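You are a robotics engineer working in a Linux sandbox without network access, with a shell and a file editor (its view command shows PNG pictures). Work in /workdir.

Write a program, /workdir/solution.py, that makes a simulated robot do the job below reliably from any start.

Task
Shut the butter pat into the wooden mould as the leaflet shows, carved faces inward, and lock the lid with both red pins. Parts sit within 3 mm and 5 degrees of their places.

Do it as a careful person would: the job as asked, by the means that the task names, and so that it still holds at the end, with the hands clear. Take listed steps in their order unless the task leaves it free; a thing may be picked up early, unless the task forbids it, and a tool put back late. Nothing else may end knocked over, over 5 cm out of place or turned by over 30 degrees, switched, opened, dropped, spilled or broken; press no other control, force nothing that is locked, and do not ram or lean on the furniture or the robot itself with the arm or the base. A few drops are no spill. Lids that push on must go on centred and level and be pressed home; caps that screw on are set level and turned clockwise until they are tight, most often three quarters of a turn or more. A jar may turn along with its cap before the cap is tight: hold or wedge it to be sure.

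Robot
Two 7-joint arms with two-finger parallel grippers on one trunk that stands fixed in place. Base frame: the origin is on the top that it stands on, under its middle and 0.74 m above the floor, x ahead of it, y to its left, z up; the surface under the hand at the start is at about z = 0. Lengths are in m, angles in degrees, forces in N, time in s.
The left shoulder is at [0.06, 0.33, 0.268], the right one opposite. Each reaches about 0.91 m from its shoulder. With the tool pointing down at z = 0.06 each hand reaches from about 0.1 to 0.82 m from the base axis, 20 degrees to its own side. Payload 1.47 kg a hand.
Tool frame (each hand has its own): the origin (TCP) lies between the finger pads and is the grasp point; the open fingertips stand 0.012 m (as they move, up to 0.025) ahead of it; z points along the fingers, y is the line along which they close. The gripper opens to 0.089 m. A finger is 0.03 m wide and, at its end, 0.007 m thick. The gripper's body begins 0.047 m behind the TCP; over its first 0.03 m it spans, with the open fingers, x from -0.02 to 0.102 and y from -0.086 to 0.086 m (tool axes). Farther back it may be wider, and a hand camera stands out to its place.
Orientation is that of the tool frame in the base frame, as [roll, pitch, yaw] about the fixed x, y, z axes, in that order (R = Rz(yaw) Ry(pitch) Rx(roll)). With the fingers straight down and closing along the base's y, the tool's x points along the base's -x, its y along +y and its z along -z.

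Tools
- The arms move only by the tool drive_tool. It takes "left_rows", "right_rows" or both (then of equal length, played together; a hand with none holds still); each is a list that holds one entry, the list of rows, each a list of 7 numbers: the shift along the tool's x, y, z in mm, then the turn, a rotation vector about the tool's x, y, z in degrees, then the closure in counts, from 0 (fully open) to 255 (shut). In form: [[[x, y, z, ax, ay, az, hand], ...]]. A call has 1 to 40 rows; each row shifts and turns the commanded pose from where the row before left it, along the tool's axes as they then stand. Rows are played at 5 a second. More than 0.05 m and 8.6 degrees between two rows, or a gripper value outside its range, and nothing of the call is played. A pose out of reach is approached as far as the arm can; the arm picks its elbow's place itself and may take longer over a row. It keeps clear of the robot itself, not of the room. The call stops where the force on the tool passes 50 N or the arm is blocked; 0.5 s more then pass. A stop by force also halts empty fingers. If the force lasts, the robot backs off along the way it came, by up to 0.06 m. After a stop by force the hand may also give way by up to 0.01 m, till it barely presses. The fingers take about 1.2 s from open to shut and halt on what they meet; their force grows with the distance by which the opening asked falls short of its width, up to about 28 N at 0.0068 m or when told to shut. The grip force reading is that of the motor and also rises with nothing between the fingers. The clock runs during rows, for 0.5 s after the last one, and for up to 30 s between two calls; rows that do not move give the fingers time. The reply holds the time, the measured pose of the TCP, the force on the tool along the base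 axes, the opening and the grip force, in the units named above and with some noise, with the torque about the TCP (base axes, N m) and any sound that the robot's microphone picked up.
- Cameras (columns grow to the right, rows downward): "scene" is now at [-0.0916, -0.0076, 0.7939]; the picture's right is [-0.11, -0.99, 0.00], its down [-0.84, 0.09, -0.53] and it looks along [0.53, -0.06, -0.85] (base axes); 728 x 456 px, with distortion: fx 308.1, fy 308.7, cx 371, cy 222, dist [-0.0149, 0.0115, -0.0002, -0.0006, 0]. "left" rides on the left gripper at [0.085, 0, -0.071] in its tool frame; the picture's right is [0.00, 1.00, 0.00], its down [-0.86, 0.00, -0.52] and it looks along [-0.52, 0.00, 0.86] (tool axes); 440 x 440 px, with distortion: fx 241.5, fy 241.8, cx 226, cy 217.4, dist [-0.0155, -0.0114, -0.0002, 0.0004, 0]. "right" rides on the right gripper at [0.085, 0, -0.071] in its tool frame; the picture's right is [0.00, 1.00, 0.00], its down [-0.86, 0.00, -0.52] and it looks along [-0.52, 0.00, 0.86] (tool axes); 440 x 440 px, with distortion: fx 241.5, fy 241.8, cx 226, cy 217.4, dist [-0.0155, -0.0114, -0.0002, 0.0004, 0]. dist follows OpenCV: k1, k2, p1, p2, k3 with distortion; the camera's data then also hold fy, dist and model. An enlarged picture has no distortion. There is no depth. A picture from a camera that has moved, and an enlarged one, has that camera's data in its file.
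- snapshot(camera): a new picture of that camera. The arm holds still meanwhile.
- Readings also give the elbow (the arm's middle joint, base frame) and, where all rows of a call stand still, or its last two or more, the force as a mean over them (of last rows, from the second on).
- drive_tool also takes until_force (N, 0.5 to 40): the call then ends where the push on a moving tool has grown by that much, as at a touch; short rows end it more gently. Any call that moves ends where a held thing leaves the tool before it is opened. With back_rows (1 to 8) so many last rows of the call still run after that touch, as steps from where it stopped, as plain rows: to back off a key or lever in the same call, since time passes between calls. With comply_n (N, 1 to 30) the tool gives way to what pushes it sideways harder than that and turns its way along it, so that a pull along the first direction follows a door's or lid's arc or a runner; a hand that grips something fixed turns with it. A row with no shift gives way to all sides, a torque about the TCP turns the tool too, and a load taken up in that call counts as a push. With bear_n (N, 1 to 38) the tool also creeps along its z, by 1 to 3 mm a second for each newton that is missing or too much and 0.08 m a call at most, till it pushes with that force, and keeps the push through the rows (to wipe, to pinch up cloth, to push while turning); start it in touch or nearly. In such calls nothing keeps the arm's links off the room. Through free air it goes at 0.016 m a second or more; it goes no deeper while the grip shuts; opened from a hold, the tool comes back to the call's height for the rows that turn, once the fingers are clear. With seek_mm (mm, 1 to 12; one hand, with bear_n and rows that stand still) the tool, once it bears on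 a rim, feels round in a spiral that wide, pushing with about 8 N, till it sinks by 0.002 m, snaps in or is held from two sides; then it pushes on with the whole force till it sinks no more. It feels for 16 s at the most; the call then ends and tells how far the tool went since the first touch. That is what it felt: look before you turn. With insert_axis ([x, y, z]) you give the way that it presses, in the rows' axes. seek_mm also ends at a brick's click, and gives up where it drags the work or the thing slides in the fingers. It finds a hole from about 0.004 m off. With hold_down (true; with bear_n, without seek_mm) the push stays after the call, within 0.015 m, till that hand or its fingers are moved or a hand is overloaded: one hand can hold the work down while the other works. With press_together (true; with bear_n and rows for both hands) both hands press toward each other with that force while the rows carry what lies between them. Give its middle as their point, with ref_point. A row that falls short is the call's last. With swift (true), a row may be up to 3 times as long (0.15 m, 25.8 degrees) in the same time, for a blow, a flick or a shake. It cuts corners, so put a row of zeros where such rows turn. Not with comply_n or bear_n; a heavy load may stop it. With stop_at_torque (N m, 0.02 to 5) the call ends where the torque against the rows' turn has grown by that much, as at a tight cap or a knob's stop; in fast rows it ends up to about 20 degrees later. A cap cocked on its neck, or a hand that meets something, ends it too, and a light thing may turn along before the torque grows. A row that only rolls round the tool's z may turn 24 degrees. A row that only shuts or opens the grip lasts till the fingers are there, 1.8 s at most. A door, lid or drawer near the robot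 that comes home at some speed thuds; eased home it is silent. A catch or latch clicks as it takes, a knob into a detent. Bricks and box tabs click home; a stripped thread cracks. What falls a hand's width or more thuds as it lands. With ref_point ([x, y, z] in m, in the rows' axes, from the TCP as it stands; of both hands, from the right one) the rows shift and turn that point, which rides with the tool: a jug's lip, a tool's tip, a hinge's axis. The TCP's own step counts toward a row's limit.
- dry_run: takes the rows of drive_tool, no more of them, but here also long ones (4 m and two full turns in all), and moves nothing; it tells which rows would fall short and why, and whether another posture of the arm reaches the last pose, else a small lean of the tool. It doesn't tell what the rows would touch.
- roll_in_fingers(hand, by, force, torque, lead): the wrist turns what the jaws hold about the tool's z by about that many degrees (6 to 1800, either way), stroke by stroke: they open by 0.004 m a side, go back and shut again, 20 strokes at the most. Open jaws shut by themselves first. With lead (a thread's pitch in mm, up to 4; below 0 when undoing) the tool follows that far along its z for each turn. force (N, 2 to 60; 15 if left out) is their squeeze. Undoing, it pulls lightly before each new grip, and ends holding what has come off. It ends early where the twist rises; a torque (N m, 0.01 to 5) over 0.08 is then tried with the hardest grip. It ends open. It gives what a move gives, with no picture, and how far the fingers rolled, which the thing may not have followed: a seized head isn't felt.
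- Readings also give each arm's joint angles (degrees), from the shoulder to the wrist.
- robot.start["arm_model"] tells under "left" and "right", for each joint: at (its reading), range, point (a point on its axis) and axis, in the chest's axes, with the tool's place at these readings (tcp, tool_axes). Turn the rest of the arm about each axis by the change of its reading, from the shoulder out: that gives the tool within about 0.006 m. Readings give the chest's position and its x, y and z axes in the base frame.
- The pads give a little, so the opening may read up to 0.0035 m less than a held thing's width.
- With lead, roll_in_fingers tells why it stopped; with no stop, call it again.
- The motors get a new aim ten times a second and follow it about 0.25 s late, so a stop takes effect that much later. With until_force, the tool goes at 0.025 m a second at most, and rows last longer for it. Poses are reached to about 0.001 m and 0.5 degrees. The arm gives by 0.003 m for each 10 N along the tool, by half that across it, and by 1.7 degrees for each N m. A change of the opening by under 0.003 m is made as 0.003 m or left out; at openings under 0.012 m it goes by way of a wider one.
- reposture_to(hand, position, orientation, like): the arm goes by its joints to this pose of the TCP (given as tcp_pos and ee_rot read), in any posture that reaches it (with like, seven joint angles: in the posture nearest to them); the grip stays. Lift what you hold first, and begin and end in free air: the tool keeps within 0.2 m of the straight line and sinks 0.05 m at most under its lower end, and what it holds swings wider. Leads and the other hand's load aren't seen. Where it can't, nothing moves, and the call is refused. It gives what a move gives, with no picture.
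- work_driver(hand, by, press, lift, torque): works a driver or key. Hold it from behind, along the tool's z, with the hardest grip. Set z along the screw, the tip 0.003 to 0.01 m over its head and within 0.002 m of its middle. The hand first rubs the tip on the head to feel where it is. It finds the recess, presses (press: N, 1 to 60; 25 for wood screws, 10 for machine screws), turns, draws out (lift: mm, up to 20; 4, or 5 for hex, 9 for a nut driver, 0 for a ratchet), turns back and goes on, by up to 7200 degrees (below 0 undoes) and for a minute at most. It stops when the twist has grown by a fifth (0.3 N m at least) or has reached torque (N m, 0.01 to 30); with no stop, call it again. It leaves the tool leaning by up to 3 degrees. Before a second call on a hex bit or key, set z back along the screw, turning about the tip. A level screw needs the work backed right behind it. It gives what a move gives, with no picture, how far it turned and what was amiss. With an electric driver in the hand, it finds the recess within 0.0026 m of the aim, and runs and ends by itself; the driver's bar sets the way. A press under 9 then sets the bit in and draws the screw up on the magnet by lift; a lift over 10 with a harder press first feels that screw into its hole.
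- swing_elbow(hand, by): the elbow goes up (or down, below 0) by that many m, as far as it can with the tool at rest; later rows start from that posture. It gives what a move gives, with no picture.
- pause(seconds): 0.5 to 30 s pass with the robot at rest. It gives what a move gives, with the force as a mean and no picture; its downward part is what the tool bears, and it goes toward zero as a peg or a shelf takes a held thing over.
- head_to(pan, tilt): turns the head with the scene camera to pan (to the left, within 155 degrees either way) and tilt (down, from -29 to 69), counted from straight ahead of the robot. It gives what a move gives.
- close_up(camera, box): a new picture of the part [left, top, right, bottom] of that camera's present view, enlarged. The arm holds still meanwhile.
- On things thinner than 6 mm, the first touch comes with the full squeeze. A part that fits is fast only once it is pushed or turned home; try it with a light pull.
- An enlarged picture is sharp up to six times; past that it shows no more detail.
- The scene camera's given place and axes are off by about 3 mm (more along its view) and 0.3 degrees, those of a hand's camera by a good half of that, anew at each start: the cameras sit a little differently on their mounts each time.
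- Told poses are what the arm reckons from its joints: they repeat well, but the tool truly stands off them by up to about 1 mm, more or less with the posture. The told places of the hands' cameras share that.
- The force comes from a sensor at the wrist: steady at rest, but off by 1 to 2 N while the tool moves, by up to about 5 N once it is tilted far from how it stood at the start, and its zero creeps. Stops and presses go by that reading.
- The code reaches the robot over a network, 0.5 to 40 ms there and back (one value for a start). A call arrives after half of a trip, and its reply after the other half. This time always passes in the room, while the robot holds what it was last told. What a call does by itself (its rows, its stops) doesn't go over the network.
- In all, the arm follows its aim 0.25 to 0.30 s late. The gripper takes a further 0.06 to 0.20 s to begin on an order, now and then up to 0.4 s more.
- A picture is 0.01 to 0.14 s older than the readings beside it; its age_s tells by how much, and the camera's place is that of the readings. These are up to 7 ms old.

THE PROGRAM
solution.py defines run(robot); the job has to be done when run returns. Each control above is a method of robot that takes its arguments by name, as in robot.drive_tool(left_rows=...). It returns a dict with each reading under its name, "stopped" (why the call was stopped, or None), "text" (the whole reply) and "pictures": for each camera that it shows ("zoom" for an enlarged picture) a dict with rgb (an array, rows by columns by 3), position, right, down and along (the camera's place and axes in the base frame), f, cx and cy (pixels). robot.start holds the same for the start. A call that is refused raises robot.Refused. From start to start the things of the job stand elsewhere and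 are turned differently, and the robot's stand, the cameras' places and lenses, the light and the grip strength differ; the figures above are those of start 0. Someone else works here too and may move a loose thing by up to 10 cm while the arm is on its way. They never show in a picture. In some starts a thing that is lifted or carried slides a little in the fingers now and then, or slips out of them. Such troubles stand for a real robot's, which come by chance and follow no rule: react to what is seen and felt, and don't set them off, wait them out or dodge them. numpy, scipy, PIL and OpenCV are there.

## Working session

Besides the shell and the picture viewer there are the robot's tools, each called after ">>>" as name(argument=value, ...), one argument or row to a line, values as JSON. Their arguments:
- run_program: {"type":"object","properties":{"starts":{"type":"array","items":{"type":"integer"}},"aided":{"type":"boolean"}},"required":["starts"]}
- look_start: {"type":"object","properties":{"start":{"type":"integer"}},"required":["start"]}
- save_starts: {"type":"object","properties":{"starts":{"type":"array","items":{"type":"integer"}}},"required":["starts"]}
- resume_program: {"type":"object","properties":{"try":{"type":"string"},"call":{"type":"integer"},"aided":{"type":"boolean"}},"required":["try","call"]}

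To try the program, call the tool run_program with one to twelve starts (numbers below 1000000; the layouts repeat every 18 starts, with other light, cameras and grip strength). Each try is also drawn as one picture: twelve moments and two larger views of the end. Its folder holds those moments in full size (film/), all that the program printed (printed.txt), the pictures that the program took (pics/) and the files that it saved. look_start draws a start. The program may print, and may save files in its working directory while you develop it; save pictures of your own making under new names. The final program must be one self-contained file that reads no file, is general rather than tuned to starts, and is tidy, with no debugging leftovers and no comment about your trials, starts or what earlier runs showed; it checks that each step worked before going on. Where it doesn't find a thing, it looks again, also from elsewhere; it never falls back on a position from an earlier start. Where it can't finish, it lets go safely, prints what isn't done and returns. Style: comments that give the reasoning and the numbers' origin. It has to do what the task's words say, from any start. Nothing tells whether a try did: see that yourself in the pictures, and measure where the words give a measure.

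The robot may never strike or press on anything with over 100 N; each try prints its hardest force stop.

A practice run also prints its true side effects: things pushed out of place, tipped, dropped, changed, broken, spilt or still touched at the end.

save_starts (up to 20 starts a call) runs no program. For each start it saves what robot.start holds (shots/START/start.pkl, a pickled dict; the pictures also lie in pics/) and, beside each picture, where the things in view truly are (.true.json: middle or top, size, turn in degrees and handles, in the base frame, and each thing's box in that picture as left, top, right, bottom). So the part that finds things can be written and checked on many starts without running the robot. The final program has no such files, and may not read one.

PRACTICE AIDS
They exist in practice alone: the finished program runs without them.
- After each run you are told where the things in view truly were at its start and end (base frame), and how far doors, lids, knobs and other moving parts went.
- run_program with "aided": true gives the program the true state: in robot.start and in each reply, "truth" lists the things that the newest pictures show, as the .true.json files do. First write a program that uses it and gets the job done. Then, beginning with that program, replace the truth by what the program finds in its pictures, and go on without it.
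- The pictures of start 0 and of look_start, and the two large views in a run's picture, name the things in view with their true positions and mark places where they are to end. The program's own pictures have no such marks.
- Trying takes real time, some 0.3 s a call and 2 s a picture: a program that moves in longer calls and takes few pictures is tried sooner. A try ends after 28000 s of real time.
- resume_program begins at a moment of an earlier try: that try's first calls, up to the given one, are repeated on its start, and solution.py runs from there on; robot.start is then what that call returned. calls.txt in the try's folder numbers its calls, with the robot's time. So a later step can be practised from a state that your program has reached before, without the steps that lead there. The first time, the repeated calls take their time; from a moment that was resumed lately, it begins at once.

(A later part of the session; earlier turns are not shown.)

```bash
cd /workdir; cat dev/job.py
```

```text
from hold import *


# ---------------------------------------------------------------------------------------------
# Getting about and finding things
# ---------------------------------------------------------------------------------------------

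ORDER = ("tall side", "low side", "butter", "lid", "pin")       # as on the leaflet
# The task allows 3 mm and 5 degrees; a part of that is kept for the measurement's error.
IN_PLACE = 2.5 * MM, 4


class Scout:
    def __init__(self, rig, table, planner):
        self.rig, self.table, self.planner = rig, table, planner

    def go(self, arm, posture):
        """Moves one arm; the other gets out of the way first."""
        try:
            arm.other.travel(PARKED, self.table.standing())
        except NoWay:
            self.park()
        arm.travel(posture, self.table.standing())

    def park(self):
        """Each arm may be in the other's way, so the first is tried again after the second."""
        first, second = sorted(self.rig.arms, key=lambda arm: (arm.load is not None, abs(arm.q - PARKED).max()))
        with contextlib.suppress(NoWay):
            first.travel(PARKED, self.table.standing())
        for arm in (second, first):
            arm.travel(PARKED, self.table.standing())

    def begin(self):
        for arm in self.rig.arms:       # above all that may stand on the table
            arm.move(shift(z=max(0, 0.37 - arm.T[2, 3])) @ arm.T)
            arm.calibrate()
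            arm.set_opening(30 * MM)
        self.survey()

    def survey(self):
        """Seeks anew, with the scene camera, whatever isn't where it was."""
        self.park()
        self.table.survey(self.rig.overview(), *TABLE)
        places = np.concatenate([thing.corners for thing in self.table.standing()] + [[arm.shoulder for arm in self.rig.arms]])
        self.rig.area = places[:, :2].min(0) - 0.05, places[:, :2].max(0) + 0.05

    def inspect(self, point, azimuths, slants, distance):
        """Brings an empty hand's camera to look at the point; gives that arm, or None if none gets there."""
        outlooks = [(k / 2, azimuth, slant, distance) for azimuth in azimuths for k, slant in enumerate(slants)]
        found = self.planner.viewpoint([arm for arm in self.rig.arms if arm.load is None], point, outlooks)
        if found is None:
            return None
        self.go(*found)
        return found[0]

    def look_twice(self, spot, reach):
        """Pictures, from two sides, of what is within reach of a spot. The nearest big thing ties them together."""
        table, views, azimuths = self.table, [], np.arange(0, 360, 30)
        marks = sorted(table.loose("base", "board", "rack"), key=lambda mark: np.linalg.norm(mark.middle - spot))[:1]
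        for _ in range(2):
            arm = self.inspect(spot, azimuths, (35, 25, 45), 0.32)
            if arm:
                view = arm.look(spot + np.array(round_piece([(reach, 0)])))
                for mark in marks:
                    table.align(view, mark) if views else table.track(mark, view, 0.02)
                views.append(view)
                azimuths = math.degrees(math.atan2(*(view.eye - spot)[1::-1])) + np.array([60, -60, 90, -90, 120, -120])
        return views

    def retrieve(self, thing, spot=None):
        """Looks for a part that has fallen, by default round where it was last; tells whether it is found."""
        spot = np.r_[(apply(thing.last, thing.shape.middle) if spot is None else spot)[:2], 0.03]
        views = self.look_twice(spot, RUMMAGE)
        found = views and self.table.rummage(thing, views, spot)
        for view in views:
            self.table.read_faces(view)
        return found

    def search(self, kind):
        """Looks for a thing that the scene camera doesn't show: from close by, round the board and the rack first."""
        table = self.table
        lost = [thing for thing in table.things if thing.kind == kind and kind in PARTS and thing.T is None and thing.last is not None]
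        spots = [apply(thing.last, thing.shape.middle) for thing in lost] + [thing.middle for thing in table.loose("board", "rack", "base")]
        grid = [np.array([x, y, 0]) for x, y in itertools.product(*(np.arange(low + 0.1, high, 0.25) for low, high in TABLE.T))]
        for spot in spots + sorted(grid, key=lambda p: min((np.linalg.norm(p - s) for s in spots), default=0)):
            if any(self.retrieve(thing, spot) for thing in lost[:1]):
                return
            arm = self.inspect(spot, range(0, 360, 45), (15, 30, 45), 0.36)
            if arm:
                table.survey(arm.look(), spot[:2] - 0.22, spot[:2] + 0.22)
            if table.loose(kind):
                return
        raise Trouble(f"the {kind} is nowhere to be seen")

    def read_faces(self, side):
        """Looks at a side's faces; from 42 degrees off plumb on, its neighbour in the rack hides the flower."""
        near = [other for other in self.table.loose(*SIDES) if np.linalg.norm(other.middle - side.middle) < 0.2]
        for azimuths in ((90, 270), (90,), (270,)):
            arm = self.inspect(side.middle, heading(side.T) + np.array(azimuths), (35, 28, 42), 0.27)
            if arm:
                self.table.sort_sides(arm.look(np.concatenate([other.corners for other in near])))
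            if side.faced:
                return
        self.table.lose(side)
        raise Trouble(f"the carved face of a {side.kind} can't be told")

    def find(self, kind):
        """The loose things of that kind, once at least one is known."""
        for seek in (self.survey, lambda: self.search(kind)):
            if not self.table.loose(kind):
                seek()
        while unread := [side for side in self.table.loose(kind) if not side.faced]:
            self.read_faces(unread[0])
        return self.table.loose(kind)

    def check_on(self, things):
        """Takes a close look at things and their neighbours, whose poses from afar are a few millimetres off."""
        for thing in things:
            arm = not thing.fallen and self.inspect(thing.middle, range(0, 360, 45), (15, 30, 45), 0.27)
            if arm and not self.table.track_around(thing, arm.look()):
                self.table.lose(thing)

    def review(self):
        """Tells whether the parts that were fitted last are still in place; they hold the others there."""
        table, base, in_place = self.table, self.table.base, True
        parts = next(filter(None, map(table.fitted, ORDER[::-1])), [])
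        views = self.look_twice(base.middle, 0.13) if parts and base.T is not None else []
        if not views or table.match(base, base.T, views).merit < 0.58:
            return not parts
        for part in parts:
            found = table.match(part, part.T, views, spread(3, 3))
            if found.merit > 0.7:
                part.T, part.seat = found.T, inv(base.T) @ found.T
                gone = not any(np.less(misfit(part, base.T @ seat), IN_PLACE).all() for seat in SEATS[part.kind])
            else:
                gone = found.merit < 0.45 and found.seen > 0.3
            if gone:
                table.lose(part)
                table.rummage(part, views, base.middle)
                in_place = False
        return in_place


# ---------------------------------------------------------------------------------------------
# Fitting one part
# ---------------------------------------------------------------------------------------------

TOUCH = 3.5         # N: just above the 2 N by which the force reading is off in a move
# mm by which the opening asked falls short of the butter's width. Butter and pads give by 1 mm for each 2.2 N,
# after the first 1.1 mm; so this grips with some 4 N: enough for its weight of 1 N, and well under the 7 N that dent it.
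BUTTER_SQUEEZE = 3
# Where to aim (mm, across the way in) when a part that looks well aimed still catches: the joints' play is 0.6 mm.
NUDGES = np.array([(0, 0), (0, 0), (0.7, 0), (-0.7, 0), (0, 0.7), (0, -0.7), (0.9, 0.9), (-0.9, -0.9), (0.9, -0.9), (-0.9, 0.9)]) * MM


class Moved(Trouble):
    """The base isn't where it was."""


class Fitting:
    """One go at taking a part of some kind and fitting it."""

    def __init__(self, scout, kind):
        self.scout, self.rig, self.table, self.planner = scout, scout.rig, scout.table, scout.planner
        self.kind, self.handling, self.base = kind, HANDLING[kind], scout.table.base
        self.thing = self.arm = self.grasp = self.home = self.watcher = self.seat = None

    def run(self):
        if not self.lodged():
            fittable = self.approach()
            self.pick()
            if not fittable:
                raise Trouble(f"the {self.kind} has to be laid down in a better way")
            self.deliver()
            self.finish()
        elif self.kind in ("butter", "pin"):
            self.come_back()
            self.finish()
        self.thing.seat, self.thing.fallen = inv(self.base.T) @ self.thing.T, False

    def lodged(self):
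        """Whether a part is in its place already, or so near it that a push will do: the butter
        anywhere on the mould's floor, a pin with its tip in the hole."""
        self.scout.find("base")
        near = {"butter": (12 * MM, 10), "pin": (38 * MM, 15)}.get(self.kind, IN_PLACE)
        for self.thing, self.seat in itertools.product(self.scout.find(self.kind), self.planner.free_seats(self.kind)):
            if np.less(misfit(self.thing, self.base.T @ self.seat), near).all():
                if self.kind != "pin" or self.left() >= 0 and self.aside() < 6 * MM:
                    return True
        self.thing = self.seat = None
        return False

    # ----- taking it

    def choose(self):
        """The plan for the next part, and whether that is to fit it or only to lay it down.
        A part that lies on the base is in the way of the others."""
        planner = self.planner
        for looked in (False, True):
            self.scout.find("base")
            things = self.scout.find(self.kind)
            things = [thing for thing in things if self.table.over(self.base, thing.middle)] or things
            plan = planner.fetch(things, grasps(self.kind), planner.ways_in)
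            if plan:
                return plan, True
            if not looked:
                self.scout.check_on(things)
        plan = planner.fetch(things, rescue_grasps(self.kind), functools.partial(planner.ways_down, spots=planner.clearings(things[0])))
        if plan is None:
            self.thing = things[0]      # to be measured again
            raise Trouble(f"no hand can take the {self.kind}")
        return plan, False

    def approach(self):
        """Brings a hand just over a part, looking at it on the way down. Tells whether it can be fitted so."""
        for _ in range(3):
            (self.thing, self.arm, self.grasp, posture), fittable = self.choose()
            if not self.arm.calibrated:
                self.arm.calibrate()
            self.planner.tried.append((self.arm, self.planner.reach(self.thing, self.grasp)[1]))
            self.arm.set_opening(self.grasp.open * MM)
            self.scout.go(self.arm, posture)
            if self.hover():
                return fittable
            self.withdraw()
            if self.thing.T is None:
                self.scout.retrieve(self.thing) if self.thing.fallen else self.scout.survey()
        raise Trouble(f"the {self.kind} isn't where it was seen")

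    def hover(self):
        """Comes down till the fingertips are just above the part. Tells whether it still lies as planned."""
        table, thing, arm, planned = self.table, self.thing, self.arm, self.thing.T
        for height in (0.06, 0.035, None):
            if not (table.track_around(thing, arm.look()) and table.track(thing, arm.look(thing.corners), 0.02)):
                table.lose(thing)
                return False
            if apart(planned, thing.T)[0] > 0.025 or self.planner.room(thing, self.grasp) < CLEARANCE / 2:
                return False
            if height and arm.feel(self.planner.reach(thing, self.grasp)[1] @ shift(z=-height), TOUCH + 1):
                raise Trouble(f"the hand met something over the {self.kind}")
        return True

    def pick(self):
        thing, arm, grasp = self.thing, self.arm, self.grasp
        _, at, after = self.planner.reach(thing, grasp)
        if arm.feel(at @ shift(z=-0.028), TOUCH + 1) or arm.feel(at, TOUCH + 1):
            if apart(arm.T, at)[0] > 2.5 * MM:      # else it is the table, a little higher than reckoned
                raise Trouble(f"the hand met something over the {self.kind}")
            arm.feel(shift(z=1.5 * MM) @ arm.T, 15)
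        self.grip_softly() if self.kind == "butter" else arm.set_opening(0)
        if not self.holds() or abs(arm.opening - grasp.width * MM) > 4 * MM:
            arm.set_opening(grasp.open * MM)
            raise Trouble(f"the fingers missed the {self.kind}")
        thing.held, arm.load, self.home = True, Body(thing.shape, inv(grasp.tool)), thing.T @ grasp.spin
        self.step(after, 15)

    def grip_softly(self):
        """Fingers that come from far overshoot, and the least step is 3 mm; so each go starts from 3 mm over the butter's width."""
        arm, opening = self.arm, (self.grasp.width - BUTTER_SQUEEZE) * MM
        for _ in range(5):
            arm.set_opening((self.grasp.width + 3) * MM)
            arm.set_opening(opening)
            forces = [self.rig.call("pause", seconds=1)[f"{arm.name}_finger_force"] for _ in range(2)]
            if 2.4 <= min(forces) and max(forces) <= 6:
                return
            if abs(forces[1] - forces[0]) < 1:
                opening += np.clip((forces[1] - 4) / 2.2, -0.7, 0.7) * MM

    def holds(self):
        """Fingers that stand free read next to no force, unless they are shut; the lightest grip reads 2.4 N.
        After a slip they take a moment to settle."""
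        arm = self.arm
        if arm.jolted or arm.squeeze < 2:
            self.rig.call("pause", seconds=0.8)
            arm.jolted = False
        return arm.squeeze > 1.2 and arm.opening > 4 * MM

    def step(self, T, force=TOUCH, creep=False):
        """A slow move with the part in the hand; tells whether it was stopped."""
        stopped = self.arm.creep(T, force) if creep else self.arm.feel(T, force)
        if not self.holds():
            raise Trouble(f"the {self.kind} has slipped out")
        return stopped

    def carry(self, ways):
        """Takes the part to the start of the best of the ways; gives where that one leads."""
        arm = self.arm
        self.seat = self.watcher = None
        grasp = self.grasp._replace(tool=inv(arm.load.T))
        delivery = self.planner.delivery(arm, self.thing, grasp, arm.aim, arm.q[None], np.zeros(1), ways)
        if delivery is None:
            raise NoWay(f"the {arm.name} hand has nowhere to take the {self.kind}")
        if isinstance(delivery.route, list):
            arm.other.travel(PARKED, self.table.standing())
            arm.move(*delivery.route)
        else:
            self.withdraw()
            self.scout.go(arm, delivery.route)
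        if not self.holds():
            raise Trouble(f"the {self.kind} has slipped out")
        self.thing.T = arm.T @ arm.load.T
        return delivery.goal

    def bring(self):
        """Carries the part over a free seat, and has the other hand watch it there."""
        arm, base, tool = self.arm, self.base, inv(self.arm.load.T)
        self.scout.find("base")
        seat = self.carry(self.planner.ways_in)
        planned, view = base.T, arm.look()
        if not (self.table.track(base, view, 0.02) or self.table.track(base, view, 0.12)):
            self.scout.survey()
            raise Moved("the base isn't where it was seen")
        way = self.planner.way_in(self.thing, seat, tool)
        if apart(planned, base.T)[0] > 0.02 or way is None:
            raise Moved("the base keeps moving")
        self.seat = seat
        self.watch(way, tool)

    def watch(self, way, tool):
        found = self.planner.watchpoint(self.arm, self.thing, way, tool)
        if found:
            self.watcher = found[0]
            self.watcher.travel(found[1], self.table.standing())

    def deliver(self):
        for goes_left in (3, 2, 1, 0):
            try:
                self.bring()
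                self.insert()
                break
            except Moved:
                if not goes_left:
                    raise
                self.withdraw()
        self.let_go(self.handling.release)
        if self.kind != "pin":      # it drops the rest of the way
            self.thing.T = self.base.T @ self.seat

    def let_go(self, opening):
        thing, arm = self.thing, self.arm
        thing.T, thing.held, arm.load = arm.T @ arm.load.T, False, None
        arm.set_opening(opening * MM)

    # ----- measuring it against the base

    def views(self, close):
        """Pictures of the part and the base together, so that the cameras' errors cancel; the
        watcher's comes last. `close` adds enlarged ones of the part's ends."""
        table, base, thing, arm = self.table, self.base, self.thing, self.arm
        both = np.r_[base.corners, thing.corners]
        views, before = [arm.look(both)], base.T
        if not table.track(base, views[0], 0.02):
            raise Moved("the base isn't where it was seen")
        if close:
            corners = thing.shape.corners
            ends = [corners] if self.kind in ROUND_ABOUT else [corners[side * corners[:, 0] > corners[:, 0].max() - 0.022] for side in (1, -1)]
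            ahead = shift(*(0.012 * self.way)) @ thing.T
            views += [arm.look(np.r_[apply(thing.T, end), apply(ahead, end)]) for end in ends]
            table.put(base, table.match(base, base.T, views, reach=1.5 * MM).T)
        if not thing.held:
            thing.T = base.T @ inv(before) @ thing.T
        if self.watcher:
            view = self.watcher.look(both)
            views += [view] * table.align(view, base)
        return views

    def measure(self, views, sigma, offsets):
        """Updates the part's pose; if it isn't about where it was, it is sought at those offsets."""
        thing, wide = self.thing, views[:1] + views[1:][-1:]
        finds = [self.table.match(thing, thing.T, wide, sigma, 3 * MM)]
        if finds[0].merit < 0.78:
            finds += [self.table.match(thing, shift(*offset) @ thing.T, wide, sigma) for offset in offsets]
        found = self.table.match(thing, max(finds, key=lambda find: find.merit).T, views, sigma, 1.5 * MM)
        if found.merit < 0.5:
            raise Trouble(f"the {self.kind} isn't where it should be")
        thing.T = found.T

    def sight(self, close=True):
        """Measures how the part lies in the fingers. The pads hold it centred and square
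        between them, if it is flat; along them it may have slid and turned."""
        arm = self.arm
        self.thing.T = arm.T @ arm.load.T
        play = spread((4, 1, 4), (0.7, 4, 0.7) if self.kind in SIDES else (2, 4, 3)).reshape(2, 3)
        slides = [arm.T[:3, :3] @ np.array([x, 0, z]) * MM for x in (-12, -6, 0, 6, 12) for z in (-6, 0, 6, 12)]
        self.measure(self.views(close), np.sqrt(play ** 2 @ arm.load.T[:3, :3] ** 2).ravel(), slides)
        arm.load.T = inv(arm.T) @ self.thing.T

    @property
    def way(self):
        """The direction in which the part goes in."""
        return (self.base.T @ self.seat)[:3, 0] if self.kind == "pin" else -self.base.T[:3, 2]

    def miss(self):
        """From the part's middle to where that is to be."""
        T = self.arm.T @ self.arm.load.T if self.thing.held else self.thing.T
        return apply(self.base.T @ self.seat - T, self.thing.shape.middle)

    def left(self):
        """How far the part still has to go."""
        return self.miss() @ self.way

    def aside(self):
        """How far it is beside its way."""
        return np.linalg.norm(np.cross(self.miss(), self.way))

    # ----- putting it in

    def hand(self, distance, nudge=(0, 0)):
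        """The hand's pose that puts the part that far from its seat."""
        seat = self.seat @ (shift(0, *nudge) if self.kind == "pin" else shift(*nudge))
        return self.base.T @ off_seat(self.kind, seat, distance) @ inv(self.arm.load.T)

    def onward(self, distance):
        return shift(*(distance * self.way)) @ self.arm.aim

    def shortfall(self):
        short = self.planner.shortfall(self.kind, self.seat, inv(self.arm.load.T))
        if short is None:
            raise Trouble(f"the {self.kind} has slid too far in the fingers")
        return short

    def pass_gate(self, gate):
        """Takes aim just before the part meets an edge, and creeps 5 mm past it."""
        for nudge in NUDGES:
            self.step(self.hand(gate + 10 * MM))
            self.sight()
            self.step(self.hand(gate + 7 * MM, nudge))
            if not self.step(self.hand(max(self.shortfall(), gate - 5 * MM), nudge), creep=True):
                return
            self.step(self.onward(-4 * MM), 15)
        raise Trouble(f"the {self.kind} keeps catching on an edge")

    def insert(self):
        gates = np.array(self.handling.gates) * MM
        self.sight(close=False)
        self.step(self.base.T @ over_seat(self.kind, self.seat) @ inv(self.arm.load.T))
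        for force in (TOUCH + 1, TOUCH + 4, TOUCH + 8):
            for gate in gates:
                self.pass_gate(gate)
            short = self.shortfall()
            if self.kind == "butter":       # nothing guides it, so it is steered all the way
                self.step(self.hand(short), creep=True)
            else:                           # aimed past the seat, it ends with a touch
                self.step(self.onward(self.left() - (short or -1.5 * MM)), force)
            self.sight()
            if self.left() < self.shortfall() + 2 * MM and self.aside() < 2 * MM:
                return
            gates = gates[-1:]
            self.step(self.onward(self.left() - gates[0] - 5 * MM), 15)
        raise Trouble(f"the {self.kind} doesn't go in")

    # ----- once it is let go

    def over_butter(self, yaw, height):
        """The shut hand, upright, with its fingertips that far over the butter's top."""
        return shift(*self.thing.middle[:2], self.base.T[2, 3] + height) @ from_above(0, 18 + 46, yaw)

    def come_back(self):
        """Brings a shut hand to a pin or the butter that isn't quite in its place."""
        if self.kind == "pin":
            pushes = [self.base.T @ self.seat @ pusher(back) for back in (self.left() + 7 * MM, 0)]
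            ways = [[shift(z=0.07) @ pushes[0]] + pushes]
        else:
            ways = [[self.over_butter(yaw, height) for height in (0.08, 0)] for yaw in range(0, 360, 45)]
        found = self.planner.errand(ways)
        if found is None:
            raise Trouble(f"no hand can reach the {self.kind}")
        self.arm, posture, way = found
        self.arm.set_opening(0)
        self.scout.go(self.arm, posture)
        self.views(False)       # tells where the base is by this hand's reckoning
        self.watch(way, inv(self.thing.T) @ way[1])

    def push_pin(self):
        """Pushes the pin home with the edge of the shut fingers, and measures it after each push."""
        arm, back, error, ended = self.arm, self.left(), 0, None

        def hand(back):
            return self.base.T @ self.seat @ shift(error) @ pusher(back)

        def behind(T):
            return (hand(0) - T)[:3, 3] @ self.way

        arm.feel(self.onward(max(-0.015, behind(arm.aim) - back - 7 * MM)), TOUCH)      # level, till it is off the lid's ear
        if arm.feel(hand(back + 7 * MM), TOUCH + 1):
            raise Trouble("the hand met something behind the pin")
        arm.set_opening(0)
        for force in (TOUCH, TOUCH, TOUCH, TOUCH + 1, TOUCH + 2, TOUCH + 4):
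            # It tips over the edge of the lid's ear, 15 mm before the post's middle, till its tip has used up 2.1 mm of play.
            sag = (back > 15 * MM) * 2.1 * MM / min(47 * MM - back, 21 * MM)
            self.thing.T = self.base.T @ self.seat @ shift(-15 * MM, 0, -0.9 * MM) @ turn(Y, -math.degrees(sag)) @ shift(15 * MM - back)
            self.measure(self.views(True), spread((4, 1, 1.5), 3), [d * MM * self.way for d in (-9, -6, -3, 3, 6, 9)])
            back = self.left()
            if back < 1.2 * MM:
                return
            if ended is not None:       # the fingers weren't where they were thought to be, unless the mould went along
                error += np.clip(back - behind(ended), 0, 2 * MM)
            stopped = any(arm.feel(hand(to), force) for to in [back + 3 * MM] + [10 * MM] * int(back > 10 * MM) + [0])
            ended, back = None if stopped else arm.T, min(back, behind(arm.T))
            arm.feel(self.onward(-5 * MM), 15)

    def centre_butter(self):
        """The butter may skid as it lands. The shut fingertips drag it back by its top, with less than half of what would dent it."""
        arm = self.arm
        arm.set_opening(0)
        for height in (0.04, 5 * MM):
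            if arm.feel(self.over_butter(heading(arm.T), height), TOUCH):
                raise Trouble("the hand met something over the butter")
        arm.drag(self.miss() * [1, 1, 0], 3)

    def finish(self):
        """Brings the part the rest of the way, takes the hand away and checks the result."""
        if self.kind == "pin":
            self.push_pin()
        for drags_left in (4, 3, 2, 1, 0):
            self.withdraw()
            offsets = np.array(box((-5, 0, 5), (-5, 0, 5), (0, 8))) * MM
            self.measure(self.views(True), spread((3, 3, 2), 2), offsets)
            if self.kind != "butter" or self.aside() < 1.5 * MM or self.left() > 8 * MM or not drags_left:
                break
            self.centre_butter()
        distance, angle = misfit(self.thing, self.base.T @ self.seat)
        if not np.less((distance, angle), IN_PLACE).all():
            raise Trouble(f"the {self.kind} sits {distance / MM:.0f} mm and {angle:.0f} degrees off its place")

    def withdraw(self):
        """Straight up, till the fingertips and what they hold are clear of the mould's 118 mm."""
        arm = self.arm
        if arm.load and self.kind == "pin" and self.seat is not None:
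            arm.feel(self.onward(min(0, self.left() - 0.06)), 12)
        lowest = apply(arm.T @ arm.load.T, arm.load.shape.corners)[:, 2].min() if arm.load else arm.T[2, 3] - 0.025
        if lowest < 0.14:
            arm.feel(shift(z=min(0.03, 0.14 - lowest)) @ arm.aim, 12)
        if lowest < 0.11:
            arm.feel(shift(z=0.11 - lowest) @ arm.aim, 12)

    # ----- after a mishap

    def lay_down(self):
        """Sets the part on a clear spot of the table, else where it was taken from, else on what is under it."""
        arm, spots = self.arm, self.planner.clearings(self.thing)

        def ways(thing, grasp, start):
            yield from self.planner.ways_down(thing, grasp, start, spots)
            yield 20, self.home, [shift(z=CARRY) @ self.home @ grasp.tool, self.home @ grasp.tool]

        with contextlib.suppress(NoWay):
            self.carry(ways)
        lowest = apply(arm.aim @ arm.load.T, self.thing.shape.corners)[:, 2].min()
        if not self.step(shift(z=min(0, 0.015 - lowest)) @ arm.aim):
            self.step(shift(z=-0.025) @ arm.aim)
        self.let_go(self.grasp.open)
        arm.feel(arm.aim @ shift(z=-0.035), TOUCH + 1)

    def clear_hand(self):
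        """Leaves the hand empty and clear of everything."""
        if self.arm is None:
            return
        if self.thing.held and self.holds():
            self.withdraw()
            self.lay_down()
        elif self.thing.held:
            self.let_go(self.grasp.width + 2)
        self.withdraw()

    def recover(self):
        """Finds out what has become of the part and of the others."""
        thing, scout = self.thing, self.scout
        self.clear_hand()
        self.arm = None
        if thing is not None and thing.seat is None:
            self.table.lose(thing)
            scout.retrieve(thing)
            self.thing = None
        scout.survey()
        scout.review()


# ---------------------------------------------------------------------------------------------
# The job
# ---------------------------------------------------------------------------------------------

GOES = 12       # mishaps are rare, and a fallen part may take three goes


def to_do(table):
    """The kinds of the parts that aren't fitted, in the leaflet's order."""
    return [thing.kind for kind in ORDER for thing in table.things if thing.kind == kind and thing.seat is None]


def run(robot):
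    rig, table = Rig(robot), Table()
    scout, fitting = Scout(rig, table, Planner(rig, table)), None
    for _ in range(GOES):
        try:
            fitting.recover() if fitting else scout.begin()
            while to_do(table):
                fitting = Fitting(scout, to_do(table)[0])
                fitting.run()
            if scout.review():
                scout.park()
                print("Done: the mould is shut and locked.")
                return
        except Trouble as trouble:
            print(f"Taking stock again, as {trouble}.")
    for step in (fitting.clear_hand, scout.park) if fitting else ():
        with contextlib.suppress(Trouble):
            step()
    print(f"Not done: {', '.join(to_do(table)) or 'the last check'}.")
```

```bash
cd /workdir; cat dev/geo.py dev/parts.py dev/see.py
```

```text
import collections
import contextlib
import functools
import itertools
import math

import cv2
import numpy as np
from scipy.spatial import ConvexHull, cKDTree
from scipy.spatial.transform import Rotation as Rot

MM = 0.001
X, Y, Z = np.eye(3)


def pose(p=(0, 0, 0), R=np.eye(3)):
    T = np.eye(4)
    T[:3, :3], T[:3, 3] = R, p
    return T


def shift(x=0.0, y=0.0, z=0.0):
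    return pose((x, y, z))


def turn(axis, degrees):
    return pose(R=Rot.from_rotvec(np.asarray(axis) * degrees, degrees=True).as_matrix())


def inv(T):
    return pose(-T[:3, :3].T @ T[:3, 3], T[:3, :3].T)


def apply(T, points):
    return points @ T[:3, :3].T + T[:3, 3]


def unit(vectors):
    return vectors / (np.linalg.norm(vectors, axis=-1, keepdims=True) + 1e-12)


def twist(v):
    """The pose made of a shift (m) and a rotation vector (rad)."""
    return pose(v[:3], Rot.from_rotvec(v[3:]).as_matrix())


def untwist(T):
    return np.r_[T[:3, 3], Rot.from_matrix(T[:3, :3]).as_rotvec()]


def heading(T):
    return math.degrees(math.atan2(T[1, 0], T[0, 0]))


def apart(A, B):
    """Distance (m) and angle (degrees) between two poses."""
    v = untwist(inv(A) @ B)
    return np.linalg.norm(v[:3]), math.degrees(np.linalg.norm(v[3:]))


def box(x, y, z):
    return list(itertools.product(x, y, z))


def mirrored(pieces, axis):
    flip = np.where(np.arange(3) == axis, -1, 1)
    return list(pieces) + [np.array(piece) * flip for piece in pieces]


def prism(outline, z):
    return [(a, b, c) for a, b in outline for c in z]


def round_piece(profile, sides=24):
    """A solid of revolution about z from (radius, z) pairs."""
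    angles = np.arange(sides) * 2 * np.pi / sides
    return [(r * math.cos(a), r * math.sin(a), z) for r, z in profile for a in angles]


class Shape:
    """A union of convex pieces, each given by its corners in mm, with points on its edges
    every `spacing` mm. Its sharp edges are rounded with the radius `rounding`."""

    def __init__(self, pieces, spacing=2.5, rounding=0.0):
        self.hulls = [ConvexHull(np.array(piece, float) * MM) for piece in pieces]
        faces = [np.unique(h.equations.round(7), axis=0) for h in self.hulls]
        self.planes = np.concatenate(faces)
        self.first = np.cumsum([0] + [len(f) for f in faces[:-1]])
        self.corners = np.concatenate([h.points for h in self.hulls])
        self.low, self.high = self.corners.min(0), self.corners.max(0)
        self.middle = (self.low + self.high) / 2
        self.radius = np.linalg.norm(self.corners - self.middle, axis=1).max()
        if spacing:
            self._sample_edges(spacing * MM, rounding * MM)

    def distance(self, points):
        """A lower bound of the distance to the shape; negative inside it."""
        d = points @ self.planes[:, :3].T + self.planes[:, 3]
        return np.maximum.reduceat(d, self.first, axis=-1).min(-1)

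    def hides(self, eye, points, grow):
        """Which points the shape, grown by `grow`, hides from the eye."""
        height = self.planes[:, :3] @ eye + self.planes[:, 3] - grow
        rate = (points - eye) @ self.planes[:, :3].T
        rate[rate == 0] = 1e-12
        t = -height / rate
        enter = np.maximum.reduceat(np.where(rate < 0, t, 0), self.first, axis=1)
        leave = np.minimum.reduceat(np.where(rate > 0, t, 1), self.first, axis=1)
        return (np.maximum(enter, 0) < np.minimum(leave, 1)).any(1)

    def _sample_edges(self, spacing, rounding):
        rows = []
        for hull in self.hulls:
            for i, neighbours in enumerate(hull.neighbors):
                for j in neighbours[neighbours > i]:
                    n1, n2 = hull.equations[i, :3], hull.equations[j, :3]
                    if n1 @ n2 > 0.9999:
                        continue
                    a, b = hull.points[np.intersect1d(hull.simplices[i], hull.simplices[j])]
                    length = np.linalg.norm(b - a)
                    count = max(1, round(length / spacing))
                    rows += [(a + (b - a) * (k + 0.5) / count, (b - a) / length, n1, n2) for k in range(count)]
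        points, along, n1, n2 = np.array(rows).transpose(1, 0, 2)
        # Where pieces join, the solid fills half or all of a small ring round the seam: that is no edge.
        angles = (np.arange(24) + 0.37) * 2 * np.pi / 24
        ring = np.cos(angles)[:, None, None] * n1 + np.sin(angles)[:, None, None] * np.cross(along, n1)
        solid = np.array([self.distance(points + 0.3 * MM * offset) < 0 for offset in ring])
        filled, sharp = solid.mean(0), (n1 * n2).sum(1) < 0.6
        real = np.where(sharp, (abs(filled - 0.5) > 0.1) & (filled < 0.9), filled < 0.55)
        real[cKDTree(points).query_pairs(0.1 * MM, output_type="ndarray")[:, 1]] = False
        self.points, self.along, self.n1, self.n2, self.sharp = (a[real] for a in (points, along, n1, n2, sharp))
        self.outward = unit(np.where(solid[..., None], 0, ring).sum(0)[real])
        self.rounding = rounding * (sharp & (filled < 0.5))[real, None]

    def edges_from(self, eye):
        """The edge points that show from the eye, as outline or as crease, and their directions."""
        ray = unit(eye - self.points)
        c1, c2 = (ray * self.n1).sum(1), (ray * self.n2).sum(1)
        outline, crease = c1 * c2 <= 0, self.sharp & (np.minimum(c1, c2) > 0.08)
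        shown = np.flatnonzero((outline | crease) & (abs((ray * self.along).sum(1)) < 0.985))
        shown = shown[~self.hides(eye, (self.points + 0.3 * MM * self.outward)[shown], -0.05 * MM)]
        # A rounded edge is a piece of a cylinder: an outline where the ray grazes it, else a crease down its middle.
        grazed = unit(np.cross(self.along, ray))
        grazed *= np.sign((grazed * self.outward).sum(1, keepdims=True))
        axis = self.points - self.rounding * (self.n1 + self.n2) / (1 + (self.n1 * self.n2).sum(1, keepdims=True))
        points = axis + self.rounding * np.where(outline[:, None], grazed, self.outward)
        return points[shown], self.along[shown]


class Body:
    """A shape at a pose."""

    def __init__(self, shape, T):
        self.shape, self.T = shape, T

    @property
    def middle(self):
        return apply(self.T, self.shape.middle)

    @property
    def corners(self):
        return apply(self.T, self.shape.corners)

    def hides(self, eye, points, grow):
        hidden = np.linalg.norm(np.cross(unit(points - eye), self.middle - eye), axis=1) < self.shape.radius + 2 * grow
        back = inv(self.T)
        hidden[hidden] = self.shape.hides(apply(back, eye), apply(back, points[hidden]), grow)
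        return hidden


class View:
    """An undistorted picture with its camera's pose (x right, y down, z along)."""

    def __init__(self, picture, correction=np.eye(4), blockers=()):
        self.f, self.c = picture["f"], np.array([picture["cx"], picture["cy"]])
        rgb = np.ascontiguousarray(picture["rgb"][..., :3], np.uint8)
        if "dist" in picture:
            K = np.array([[self.f, 0, self.c[0]], [0, picture["fy"], self.c[1]], [0, 0, 1]])
            square = np.array([[self.f, 0, self.c[0]], [0, self.f, self.c[1]], [0, 0, 1]])
            maps = cv2.initUndistortRectifyMap(K, np.array(picture["dist"], float), None, square, rgb.shape[1::-1], cv2.CV_32F)
            rgb = cv2.remap(rgb, *maps, cv2.INTER_CUBIC, borderMode=cv2.BORDER_REPLICATE)
        self.rgb = rgb
        self.smooth = cv2.GaussianBlur(rgb.astype(np.float32), (0, 0), 0.8)
        self.clear = np.pad(np.ones(np.array(rgb.shape[:2]) - 8, np.uint8), 4)      # pixels that may be used
        axes = Rot.from_matrix(np.array([picture[k] for k in ("right", "down", "along")]).T).as_matrix()
        self.T = pose(picture["position"], axes) @ correction
        self.blockers = list(blockers)

    @property
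    def eye(self):
        return self.T[:3, 3]

    def project(self, points):
        local = (points - self.eye) @ self.T[:3, :3]
        return self.c + self.f * local[..., :2] / np.maximum(local[..., 2:], 1e-3)

    def scale(self, point):
        """Pixels for each metre at that point."""
        return self.f / max((point - self.eye) @ self.T[:3, 2], 0.02)

    def sample(self, image, uv):
        flat = uv.astype(np.float32).reshape(len(uv), -1, 2)
        values = cv2.remap(image, flat, None, cv2.INTER_LINEAR, borderMode=cv2.BORDER_REPLICATE)
        return values.reshape(uv.shape[:-1] + image.shape[2:])

    def cover(self, balls):
        """Leaves out the pixels behind the robot's links."""
        for ball in balls[(balls[:, :3] - self.eye) @ self.T[:3, 2] > balls[:, 3] + 0.02]:
            across = np.linalg.svd((ball[:3] - self.eye)[None])[2][1:]
            rim = ball[:3] + ball[3] * np.array(round_piece([(1.08, 0)], 12))[:, :2] @ across
            cv2.fillConvexPoly(self.clear, self.project(rim).clip(-9999, 9999).astype(np.int32), 0)
        return self

    def shows(self, points, others=()):
        """Which points are in the picture and not behind, or just beside, something else."""
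        if len(points) == 0:
            return np.zeros(0, bool)
        shown = self.sample(self.clear, self.project(points)) > 0
        lifted = points + 3 * MM * unit(self.eye - points)      # clear of what they rest on
        for bodies, margin in ((others, 0.7 * MM), (self.blockers, 1.5 * MM)):
            for body in bodies:
                shown[shown] = ~body.hides(self.eye, lifted[shown], margin)
        return shown

    def edges(self, shape, T, others=()):
        """The edge points of a shape at T that this view shows, and their directions, in the shape's frame."""
        points, along = shape.edges_from(apply(inv(T), self.eye))
        shown = self.shows(apply(T, points), others)
        return points[shown], along[shown]

    def edge_offsets(self, points, along, reach):
        """For each edge point: the picture's normal to it, the offset (px) of the likeliest
        colour step within `reach` px along that normal, and the step's contrast."""
        uv = self.project(points)
        tangent = unit(self.project(points + 0.1 * MM * along) - uv)
        normal = tangent @ np.array([[0, 1], [-1, 0]])
        steps = np.arange(-math.ceil(2 * reach) - 2, math.ceil(2 * reach) + 3) / 2
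        line = uv[:, None] + steps[:, None] * normal[:, None]
        profile = sum(self.sample(self.smooth, line + t * tangent[:, None]) for t in (-1.5, 0, 1.5)) / 3
        slope = np.linalg.norm(profile[:, 2:] - profile[:, :-2], axis=2)
        contrast = slope / (np.linalg.norm(profile[:, 1:-1], axis=2) + 60)
        before, here, after = slope[:, :-2], slope[:, 1:-1], slope[:, 2:]
        peak = (here >= before) & (here > after)
        merit = peak * np.minimum(contrast[:, 1:-1], 0.12) * np.exp(-0.5 * (steps[2:-2] / (0.6 * reach)) ** 2)
        pick = np.arange(len(uv)), merit.argmax(1)
        bend = np.minimum(before[pick] - 2 * here[pick] + after[pick], -1e-6)
        offset = steps[2:-2][pick[1]] + 0.25 * np.clip((before[pick] - after[pick]) / bend, -1, 1)
        return normal, offset, contrast[:, 1:-1][pick] * peak[pick]

    def pixel_rates(self, points, normal):
        """How fast each point's image moves along its normal (px) as the point moves (m)."""
        local = (points - self.eye) @ self.T[:3, :3]
        sideways = normal * self.f / local[:, 2:]
        return np.c_[sideways, -(sideways * local[:, :2]).sum(1) / local[:, 2]] @ self.T[:3, :3].T


def spread(shifts, turns):
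    """Standard deviations of a pose along and about its own axes, from mm and degrees."""
    return np.r_[np.broadcast_to(shifts, 3) * MM, np.radians(np.broadcast_to(turns, 3))]


Fit = collections.namedtuple("Fit", "T match seen merit")


def fit(shape, T, views, sigma, others=(), reach=4 * MM, prior=None):
    """Draws the shape's edges onto the pictures' edges by robust least squares, seeking them
    within `reach` at first and ever closer. `sigma` ties the pose to the prior.

    Gives the pose, how well the edge points in view match (0 to 1), what share is in view, and a
    merit to compare poses by: there, points that alone tell of the pose count for more, and a
    match of few points is drawn toward the 0.3 that chance gives."""
    prior = T if prior is None else prior
    scales = [view.scale(apply(T, shape.middle)) for view in views]
    # An edge matches within a pixel, or within the 0.35 mm by which a model may be off.
    tolerances = [max(1.0, 0.35 * MM * scale) for scale in scales]
    rounds = 2 + max(0, math.ceil(math.log(max(reach * s / (1.5 * t) for s, t in zip(scales, tolerances))) / math.log(1.7)))
    for k in range(rounds):
        rows = []
        for view, scale, tolerance in zip(views, scales, tolerances):
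            points, along = view.edges(shape, T, others)
            if len(points):
                r = max(1.5 * tolerance, reach * scale / 1.7 ** k)
                normal, offset, contrast = view.edge_offsets(apply(T, points), along @ T[:3, :3].T, r)
                rate = view.pixel_rates(apply(T, points), normal) @ T[:3, :3]
                rows.append(np.c_[np.c_[rate, np.cross(points, rate), offset, 0 * offset + r] / tolerance, contrast])
        if not rows:
            return Fit(T, 0.0, 0.0, 0.0)
        table = np.concatenate(rows)
        J, offset, r, weight = table[:, :6], table[:, 6], table[:, 7], np.clip((table[:, 8] - 0.008) / 0.04, 0, 1)
        drift, step = untwist(inv(prior) @ T), np.zeros(6)
        for width in (r, r / 2, r / 3, r / 3):
            w = weight / (1 + ((offset - J @ step) / width) ** 2) ** 2 / np.maximum(1.0, r / 2) ** 2
            step = np.linalg.solve(J.T * w @ J + np.diag(sigma ** -2.0), J.T * w @ offset - drift / sigma ** 2)
        T = T @ twist(step)
    whole = sum(len(shape.edges_from(apply(inv(T), view.eye))[0]) for view in views)
    matches = (abs(offset - J @ step) < 1) * np.sqrt(weight)
    leverage = (J @ np.linalg.inv(J.T @ J + np.diag(sigma ** -2.0)) * J).sum(1)
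    merit = (matches.mean() + np.average(matches, weights=leverage)) / 2
    return Fit(T, matches.mean(), min(1.0, len(offset) / whole), (merit * len(offset) + 0.3 * 15) / (len(offset) + 15))
from geo import *


# ---------------------------------------------------------------------------------------------
# The things (mm; origin in the middle of the foot, the pin's in its middle). The sizes were
# measured by fitting these models to enlarged pictures from several sides.
# ---------------------------------------------------------------------------------------------

ROUNDING = 0.8                  # of the wood's edges
SLOTS = (90, 30, -30, -90)      # where the sides stand along the rack's y
CRADLES = (20, 85)              # where the pins lie along the board's x


def tray(x, y):
    """A 10 mm plate with rounded corners."""
    corner = ((x, y - 12), (x - 3.5, y - 3.5), (x - 12, y))
    return prism([(i * a, j * b) for a, b in corner for i in (1, -1) for j in (1, -1)], (0, 10))


def base_pieces():
    """An 18 mm plate with two grooves 8 mm deep, and two posts with a square hole each."""
    ends = [box((60.6, 100), (34.3, 45.7), (10, 18))]
    rim = [box((-100, 100), (45.7, 66), (10, 18))] + mirrored(ends, 0)
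    post = [box(x, (-6, 6), z) for x, z in (((66, 90), (18, 90.2)), ((66, 72.3), (90.2, 101.6)),
                                            ((83.7, 90), (90.2, 101.6)), ((66, 90), (101.6, 115)))]
    return [box((-100, 100), (-66, 66), (0, 10)), box((-100, 100), (-34.3, 34.3), (10, 18))] + mirrored(rim, 1) + mirrored(post, 0)


def side_pieces(whole, notched):
    """A board 120 by 10 mm with two notches, each 40 mm from its middle."""
    return [box((-60, 60), (-5, 5), whole), box((-34.4, 34.4), (-5, 5), notched)] + mirrored([box((45.6, 60), (-5, 5), notched)], 0)


def lid_pieces():
    """A plate with a plug under it, a knob on it and two ears with a slot for a post."""
    z = (10, 22)
    plate = prism([(i * x, j * y) for x, y in ((48, 46), (58, 15)) for i in (1, -1) for j in (1, -1)], z)
    ear = [box((58, 65.2), (-15, 15), z), box((90.8, 100), (-15, 15), z)] + mirrored([box((65.2, 90.8), (6.8, 15), z)], 1)
    knob = [round_piece([(10, 22), (10, 30)]), round_piece([(13, 30), (15, 33), (15, 47), (14, 49), (12, 50)])]
    return [plate, box((-33, 33), (-33, 33), (0, 10))] + knob + mirrored(ear, 0)


def board_pieces():
    """The board with its square of paper and two cradles for each pin."""
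    cradle = (((-12, -5.6), 26), ((-5.6, 5.6), 22), ((5.6, 12), 26))
    cradles = [box((x + a, x + b), (y - 3, y + 3), (10, top)) for x in CRADLES for y in (-88, -42) for (a, b), top in cradle]
    return [tray(120, 130), box((-110, -20), (-110, -20), (10, 10.5))] + cradles


SHAPES = {
    "base": Shape(base_pieces(), rounding=ROUNDING),
    "tall side": Shape(side_pieces((0, 37), (37, 68)), 2, ROUNDING),
    "low side": Shape(side_pieces((31.4, 60), (0, 31.4)), 2, ROUNDING),
    "butter": Shape([round_piece([(25.2, 0), (27.2, 0.8), (28, 2.8), (28, 43.2), (27.2, 45.2), (25.2, 46)], 48)]),
    "lid": Shape(lid_pieces(), rounding=ROUNDING),
    "pin": Shape([np.array(round_piece([(3.5, -35), (5, -32), (5, 32), (3.5, 35)]))[:, [2, 0, 1]]], 1),
    "rack": Shape([tray(90, 130)] + [box((-28, 28), (y + 6 * s, y + 12 * s), (10, 22)) for y in SLOTS for s in (1, -1)], 4, ROUNDING),
    "board": Shape(board_pieces(), 4, ROUNDING),
    "leaflet": Shape([box((-210, 210), (-96, 96), (0, 1)),
                      [(x, y, z) for x in (-210, 210) for y, z in ((-96.5, 0), (-95, 0), (56, 265), (57.5, 265))]], 8),
}
from parts import *


# ---------------------------------------------------------------------------------------------
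# Finding things in pictures
# ---------------------------------------------------------------------------------------------

# Colours are taken against the table's own, which takes out exposure and colour cast: mean and
# spread of log green, log red/green and log blue/green, sampled from the things' tops.
DARK = (-0.6, 0.13, 0.05), (0.25, 0.07, 0.09)
PALE = (0.0, -0.04, 0.02), (0.25, 0.06, 0.08)
COLOURS = {"base": DARK, "rack": DARK, "board": DARK, "tall side": PALE, "low side": PALE, "lid": PALE,
           "butter": ((0.22, -0.10, -0.15), (0.2, 0.05, 0.06)), "pin": ((-0.8, 0.55, 0.22), (0.4, 0.15, 0.15)),
           "leaflet": ((0.1, -0.08, 0.18), (0.3, 0.06, 0.07))}


def mosaic(wide, tiles):
    """One sharp view from a wide one and enlarged parts of it, each of which has its own exposure."""
    zoom = max(tile.f for tile in tiles) / wide.f
    size = tuple(int(n * zoom) for n in wide.rgb.shape[1::-1])

    def spread_out(view, image):
        k = wide.f * zoom / view.f
        return cv2.warpAffine(image, np.c_[k * np.eye(2), wide.c * zoom - k * view.c], size, flags=cv2.INTER_CUBIC)

    rough = spread_out(wide, wide.rgb).astype(np.float32)
    total, weights = 1e-3 * rough, np.full(rough.shape[:2], 1e-3, np.float32)
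    for tile in tiles:
        weight = spread_out(tile, cv2.distanceTransform(tile.clear, cv2.DIST_C, 3)).clip(0, 20)
        sharp = spread_out(tile, tile.rgb).astype(np.float32)
        gain = np.median((rough[weight > 1][::7] + 1) / (sharp[weight > 1][::7] + 1), 0)
        total += weight[..., None] * sharp * gain
        weights += weight
    right, down, along = wide.T[:3, :3].T
    return View(dict(rgb=(total / weights[..., None]).clip(0, 255), f=wide.f * zoom, cx=wide.c[0] * zoom, cy=wide.c[1] * zoom,
                     position=wide.eye, right=right, down=down, along=along))


class Search:
    """Slides and turns a shape's outline over the part of a view that shows a rectangle of the
    table. Level edges keep their shape when the view is laid onto the plane that they lie in."""

    def __init__(self, view, low, high, cell, margin, steepest=0.3):
        self.view, self.cell = view, cell
        self.steepest = steepest        # the sine of the steepest edges used: they show alike only over a small rectangle
        self.low, self.count = np.array(low), (np.subtract(high, low) / cell).astype(int) + 1
        self.pad = int(margin / cell) + 2
        self.centre = np.r_[np.add(low, high) / 2, 0]
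        blur = max(0.4 * cell / 2 * view.scale(self.centre), 0.8)
        self.tones = np.log(cv2.GaussianBlur(view.rgb.astype(np.float32), (0, 0), blur) + 8)
        self.planes, self.tints = {}, {}

    def pixels(self, z, split):
        x, y = (low + (np.arange((n + 2 * self.pad) * split) / split - self.pad) * self.cell for low, n in zip(self.low, self.count))
        return self.view.project(np.stack(np.broadcast_arrays(x[:, None], y, z), -1).astype(np.float32))

    def edge_maps(self, level):
        """For each of 8 directions, how strongly an edge runs that way through each cell of a plane."""
        if level not in self.planes:
            uv = self.pixels(level * 0.01, 2)
            flat = self.view.sample(self.tones, uv)
            gx, gy = cv2.Sobel(flat, -1, 0, 1) / 4, cv2.Sobel(flat, -1, 1, 0) / 4
            xx, xy, yy = (np.einsum("ijk,ijk->ij", a, b) for a, b in ((gx, gx), (gx, gy), (gy, gy)))
            across = [np.sqrt(np.maximum(xx * s * s - 2 * xy * s * c + yy * c * c, 0))
                      for s, c in ((math.sin(k * math.pi / 8), math.cos(k * math.pi / 8)) for k in range(8))]
            pure = [cv2.dilate(np.maximum(across[k] - 1.5 * across[k - 4], 0), np.ones((3, 3)))[::2, ::2] for k in range(8)]
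            maps = np.array([p / (p + 0.15) for p in pure], np.float32)
            # Clutter has edges every way; what is out of sight counts as a weak edge.
            self.planes[level] = np.where(self.view.sample(self.view.clear, uv[::2, ::2]) > 0, maps - 0.5 * maps.mean(0), np.float32(0.2))
        return self.planes[level]

    def table_tone(self):
        tones = self.view.sample(self.tones, self.pixels(0, 1)[self.pad:-self.pad, self.pad:-self.pad]).reshape(-1, 3)
        warm = tones[(tones[:, 0] - tones[:, 2] > 0.35) & (tones[:, 0] - tones[:, 1] < 0.6)]
        return np.median(warm[warm[:, 1] > np.median(warm[:, 1]) - 0.1], 0) if len(warm) else tones.mean(0)

    def tint_map(self, level, colour):
        if (level, colour) not in self.tints:
            uv = self.pixels(level * 0.01, 1)
            red, green, blue = np.moveaxis(self.view.sample(self.tones, uv) - self.table_tone, -1, 0)
            misfit = sum(((value - mean) / sigma) ** 2 for value, mean, sigma in zip((green, red - green, blue - green), *colour))
            self.tints[level, colour] = np.where(self.view.sample(self.view.clear, uv) > 0, np.exp(-misfit / 4), 0.3).astype(np.float32)
        return self.tints[level, colour]

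    def mean(self, points, maps):
        """For every cell, the mean of what the points meet when the shape's origin is there."""
        levels = np.round(points[:, 2] / 0.01).astype(int)
        ray = self.centre + points - self.view.eye
        cells = np.round((points + ray * ((levels * 0.01 - points[:, 2]) / ray[:, 2])[:, None])[:, :2] / self.cell).astype(int)
        total = np.zeros(self.count, np.float32)
        for k, (i, j) in enumerate(cells.clip(-self.pad, self.pad) + self.pad):
            total += maps(k, levels[k])[i:i + self.count[0], j:j + self.count[1]]
        return total / max(len(points), 1)

    def scores(self, shape, T, top, colour, lifts):
        """For each lift and every cell: how well the shape at T, so lifted, matches when it is over that cell."""
        points, along = shape.edges_from(apply(inv(T), self.view.eye - self.centre))
        points, along = apply(T, points), along @ T[:3, :3].T
        chosen = np.flatnonzero(abs(along[:, 2]) < self.steepest)
        chosen = chosen[np.linspace(0, len(chosen) - 1, min(len(chosen), 120 if len(lifts) == 1 else 60)).astype(int)]
        points, along, ray = points[chosen], along[chosen], self.centre + points[chosen] - self.view.eye
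        along = along - ray * (along[:, 2] / ray[:, 2])[:, None]        # as it shows in a level plane
        ways = np.round(np.arctan2(along[:, 1], along[:, 0]) * 8 / np.pi).astype(int) % 8
        scores = np.array([self.mean(points + lift * Z, lambda k, z: self.edge_maps(z)[ways[k]]) for lift in lifts])
        if colour is not None:
            scores *= [0.3 + self.mean(apply(T, top) + lift * Z, lambda k, z: self.tint_map(z, colour)) for lift in lifts]
        return scores


def likeliest(searches, shape, rest, yaws, colour=None, count=4, lifts=(0,)):
    """The best poses, with scores, of the shape at `rest`, turned by any of the yaws and raised by any of the lifts."""
    grid, top = searches[0], top_points(shape, rest)[::1 if len(lifts) == 1 else 3]
    best, turned, lifted = np.full(grid.count, -1, np.float32), np.zeros(grid.count), np.zeros(grid.count)
    for yaw in yaws:
        scores = sum(search.scores(shape, turn(Z, yaw) @ rest, top, colour, lifts) for search in searches) / len(searches)
        for lift, score in zip(lifts, scores):
            better = score > best
            best[better], turned[better], lifted[better] = score[better], yaw, lift
    peaks = np.argwhere(best == cv2.dilate(best, np.ones((5, 5))))
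    peaks = peaks[np.argsort(-best[tuple(peaks.T)])[:count]]
    return [(float(best[i, j]), shift(*(grid.low + grid.cell * np.array([i, j])), lifted[i, j]) @ turn(Z, turned[i, j]) @ rest) for i, j in peaks]


def top_points(shape, rest):
    """Points on the faces that look upward when the shape is at `rest`."""
    corners = apply(rest, shape.corners)
    low, high = corners.min(0), corners.max(0)
    spots = low[:2] + (high - low)[:2] * (0.04 + 0.92 * np.random.default_rng(0).random((80, 2)))
    columns = np.concatenate(np.broadcast_arrays(spots[:, None, :1], spots[:, None, 1:], np.arange(high[2], low[2], -MM)[:, None]), -1)
    columns = apply(inv(rest), columns)
    inside = shape.distance(columns) < 0.5 * MM
    return columns[np.arange(len(spots)), inside.argmax(1)][inside.any(1)]


def carved_face(view, kind, T, others):
    """Whether a side's flower is on its +y face (1) or its -y face (-1); 0 if this view can't tell.

    The flower's six dark petals make the brightness swing six times round its middle."""
    middle = np.array([0, 0, 35 if kind == "tall side" else 27]) * MM
    facing = unit(apply(inv(T), view.eye) - middle)[1]
    angle, radius = (a.ravel() for a in np.meshgrid(np.radians(np.arange(0, 360, 5)), np.array([10, 12, 14]) * MM))
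    swings = []
    for dx, dz in itertools.product(np.array([-2, 0, 2]) * MM, repeat=2):
        ring = apply(T, middle + np.c_[dx + radius * np.cos(angle), np.full(len(angle), np.sign(facing) * 5 * MM), dz + radius * np.sin(angle)])
        shown = view.shows(ring, others)
        if shown.mean() > 0.6:
            tone = np.log(view.sample(view.smooth, view.project(ring[shown])).sum(1) + 20)
            a = angle[shown]
            swings.append(np.linalg.lstsq(np.c_[-np.cos(6 * a), np.cos(a), np.sin(a), a ** 0], tone, rcond=None)[0][0])
    if not swings or abs(facing) < 0.2:
        return 0
    return int(np.sign(facing)) * (1 if max(swings) > 0.07 else -1 if max(swings) < 0.025 and abs(facing) > 0.35 else 0)
```

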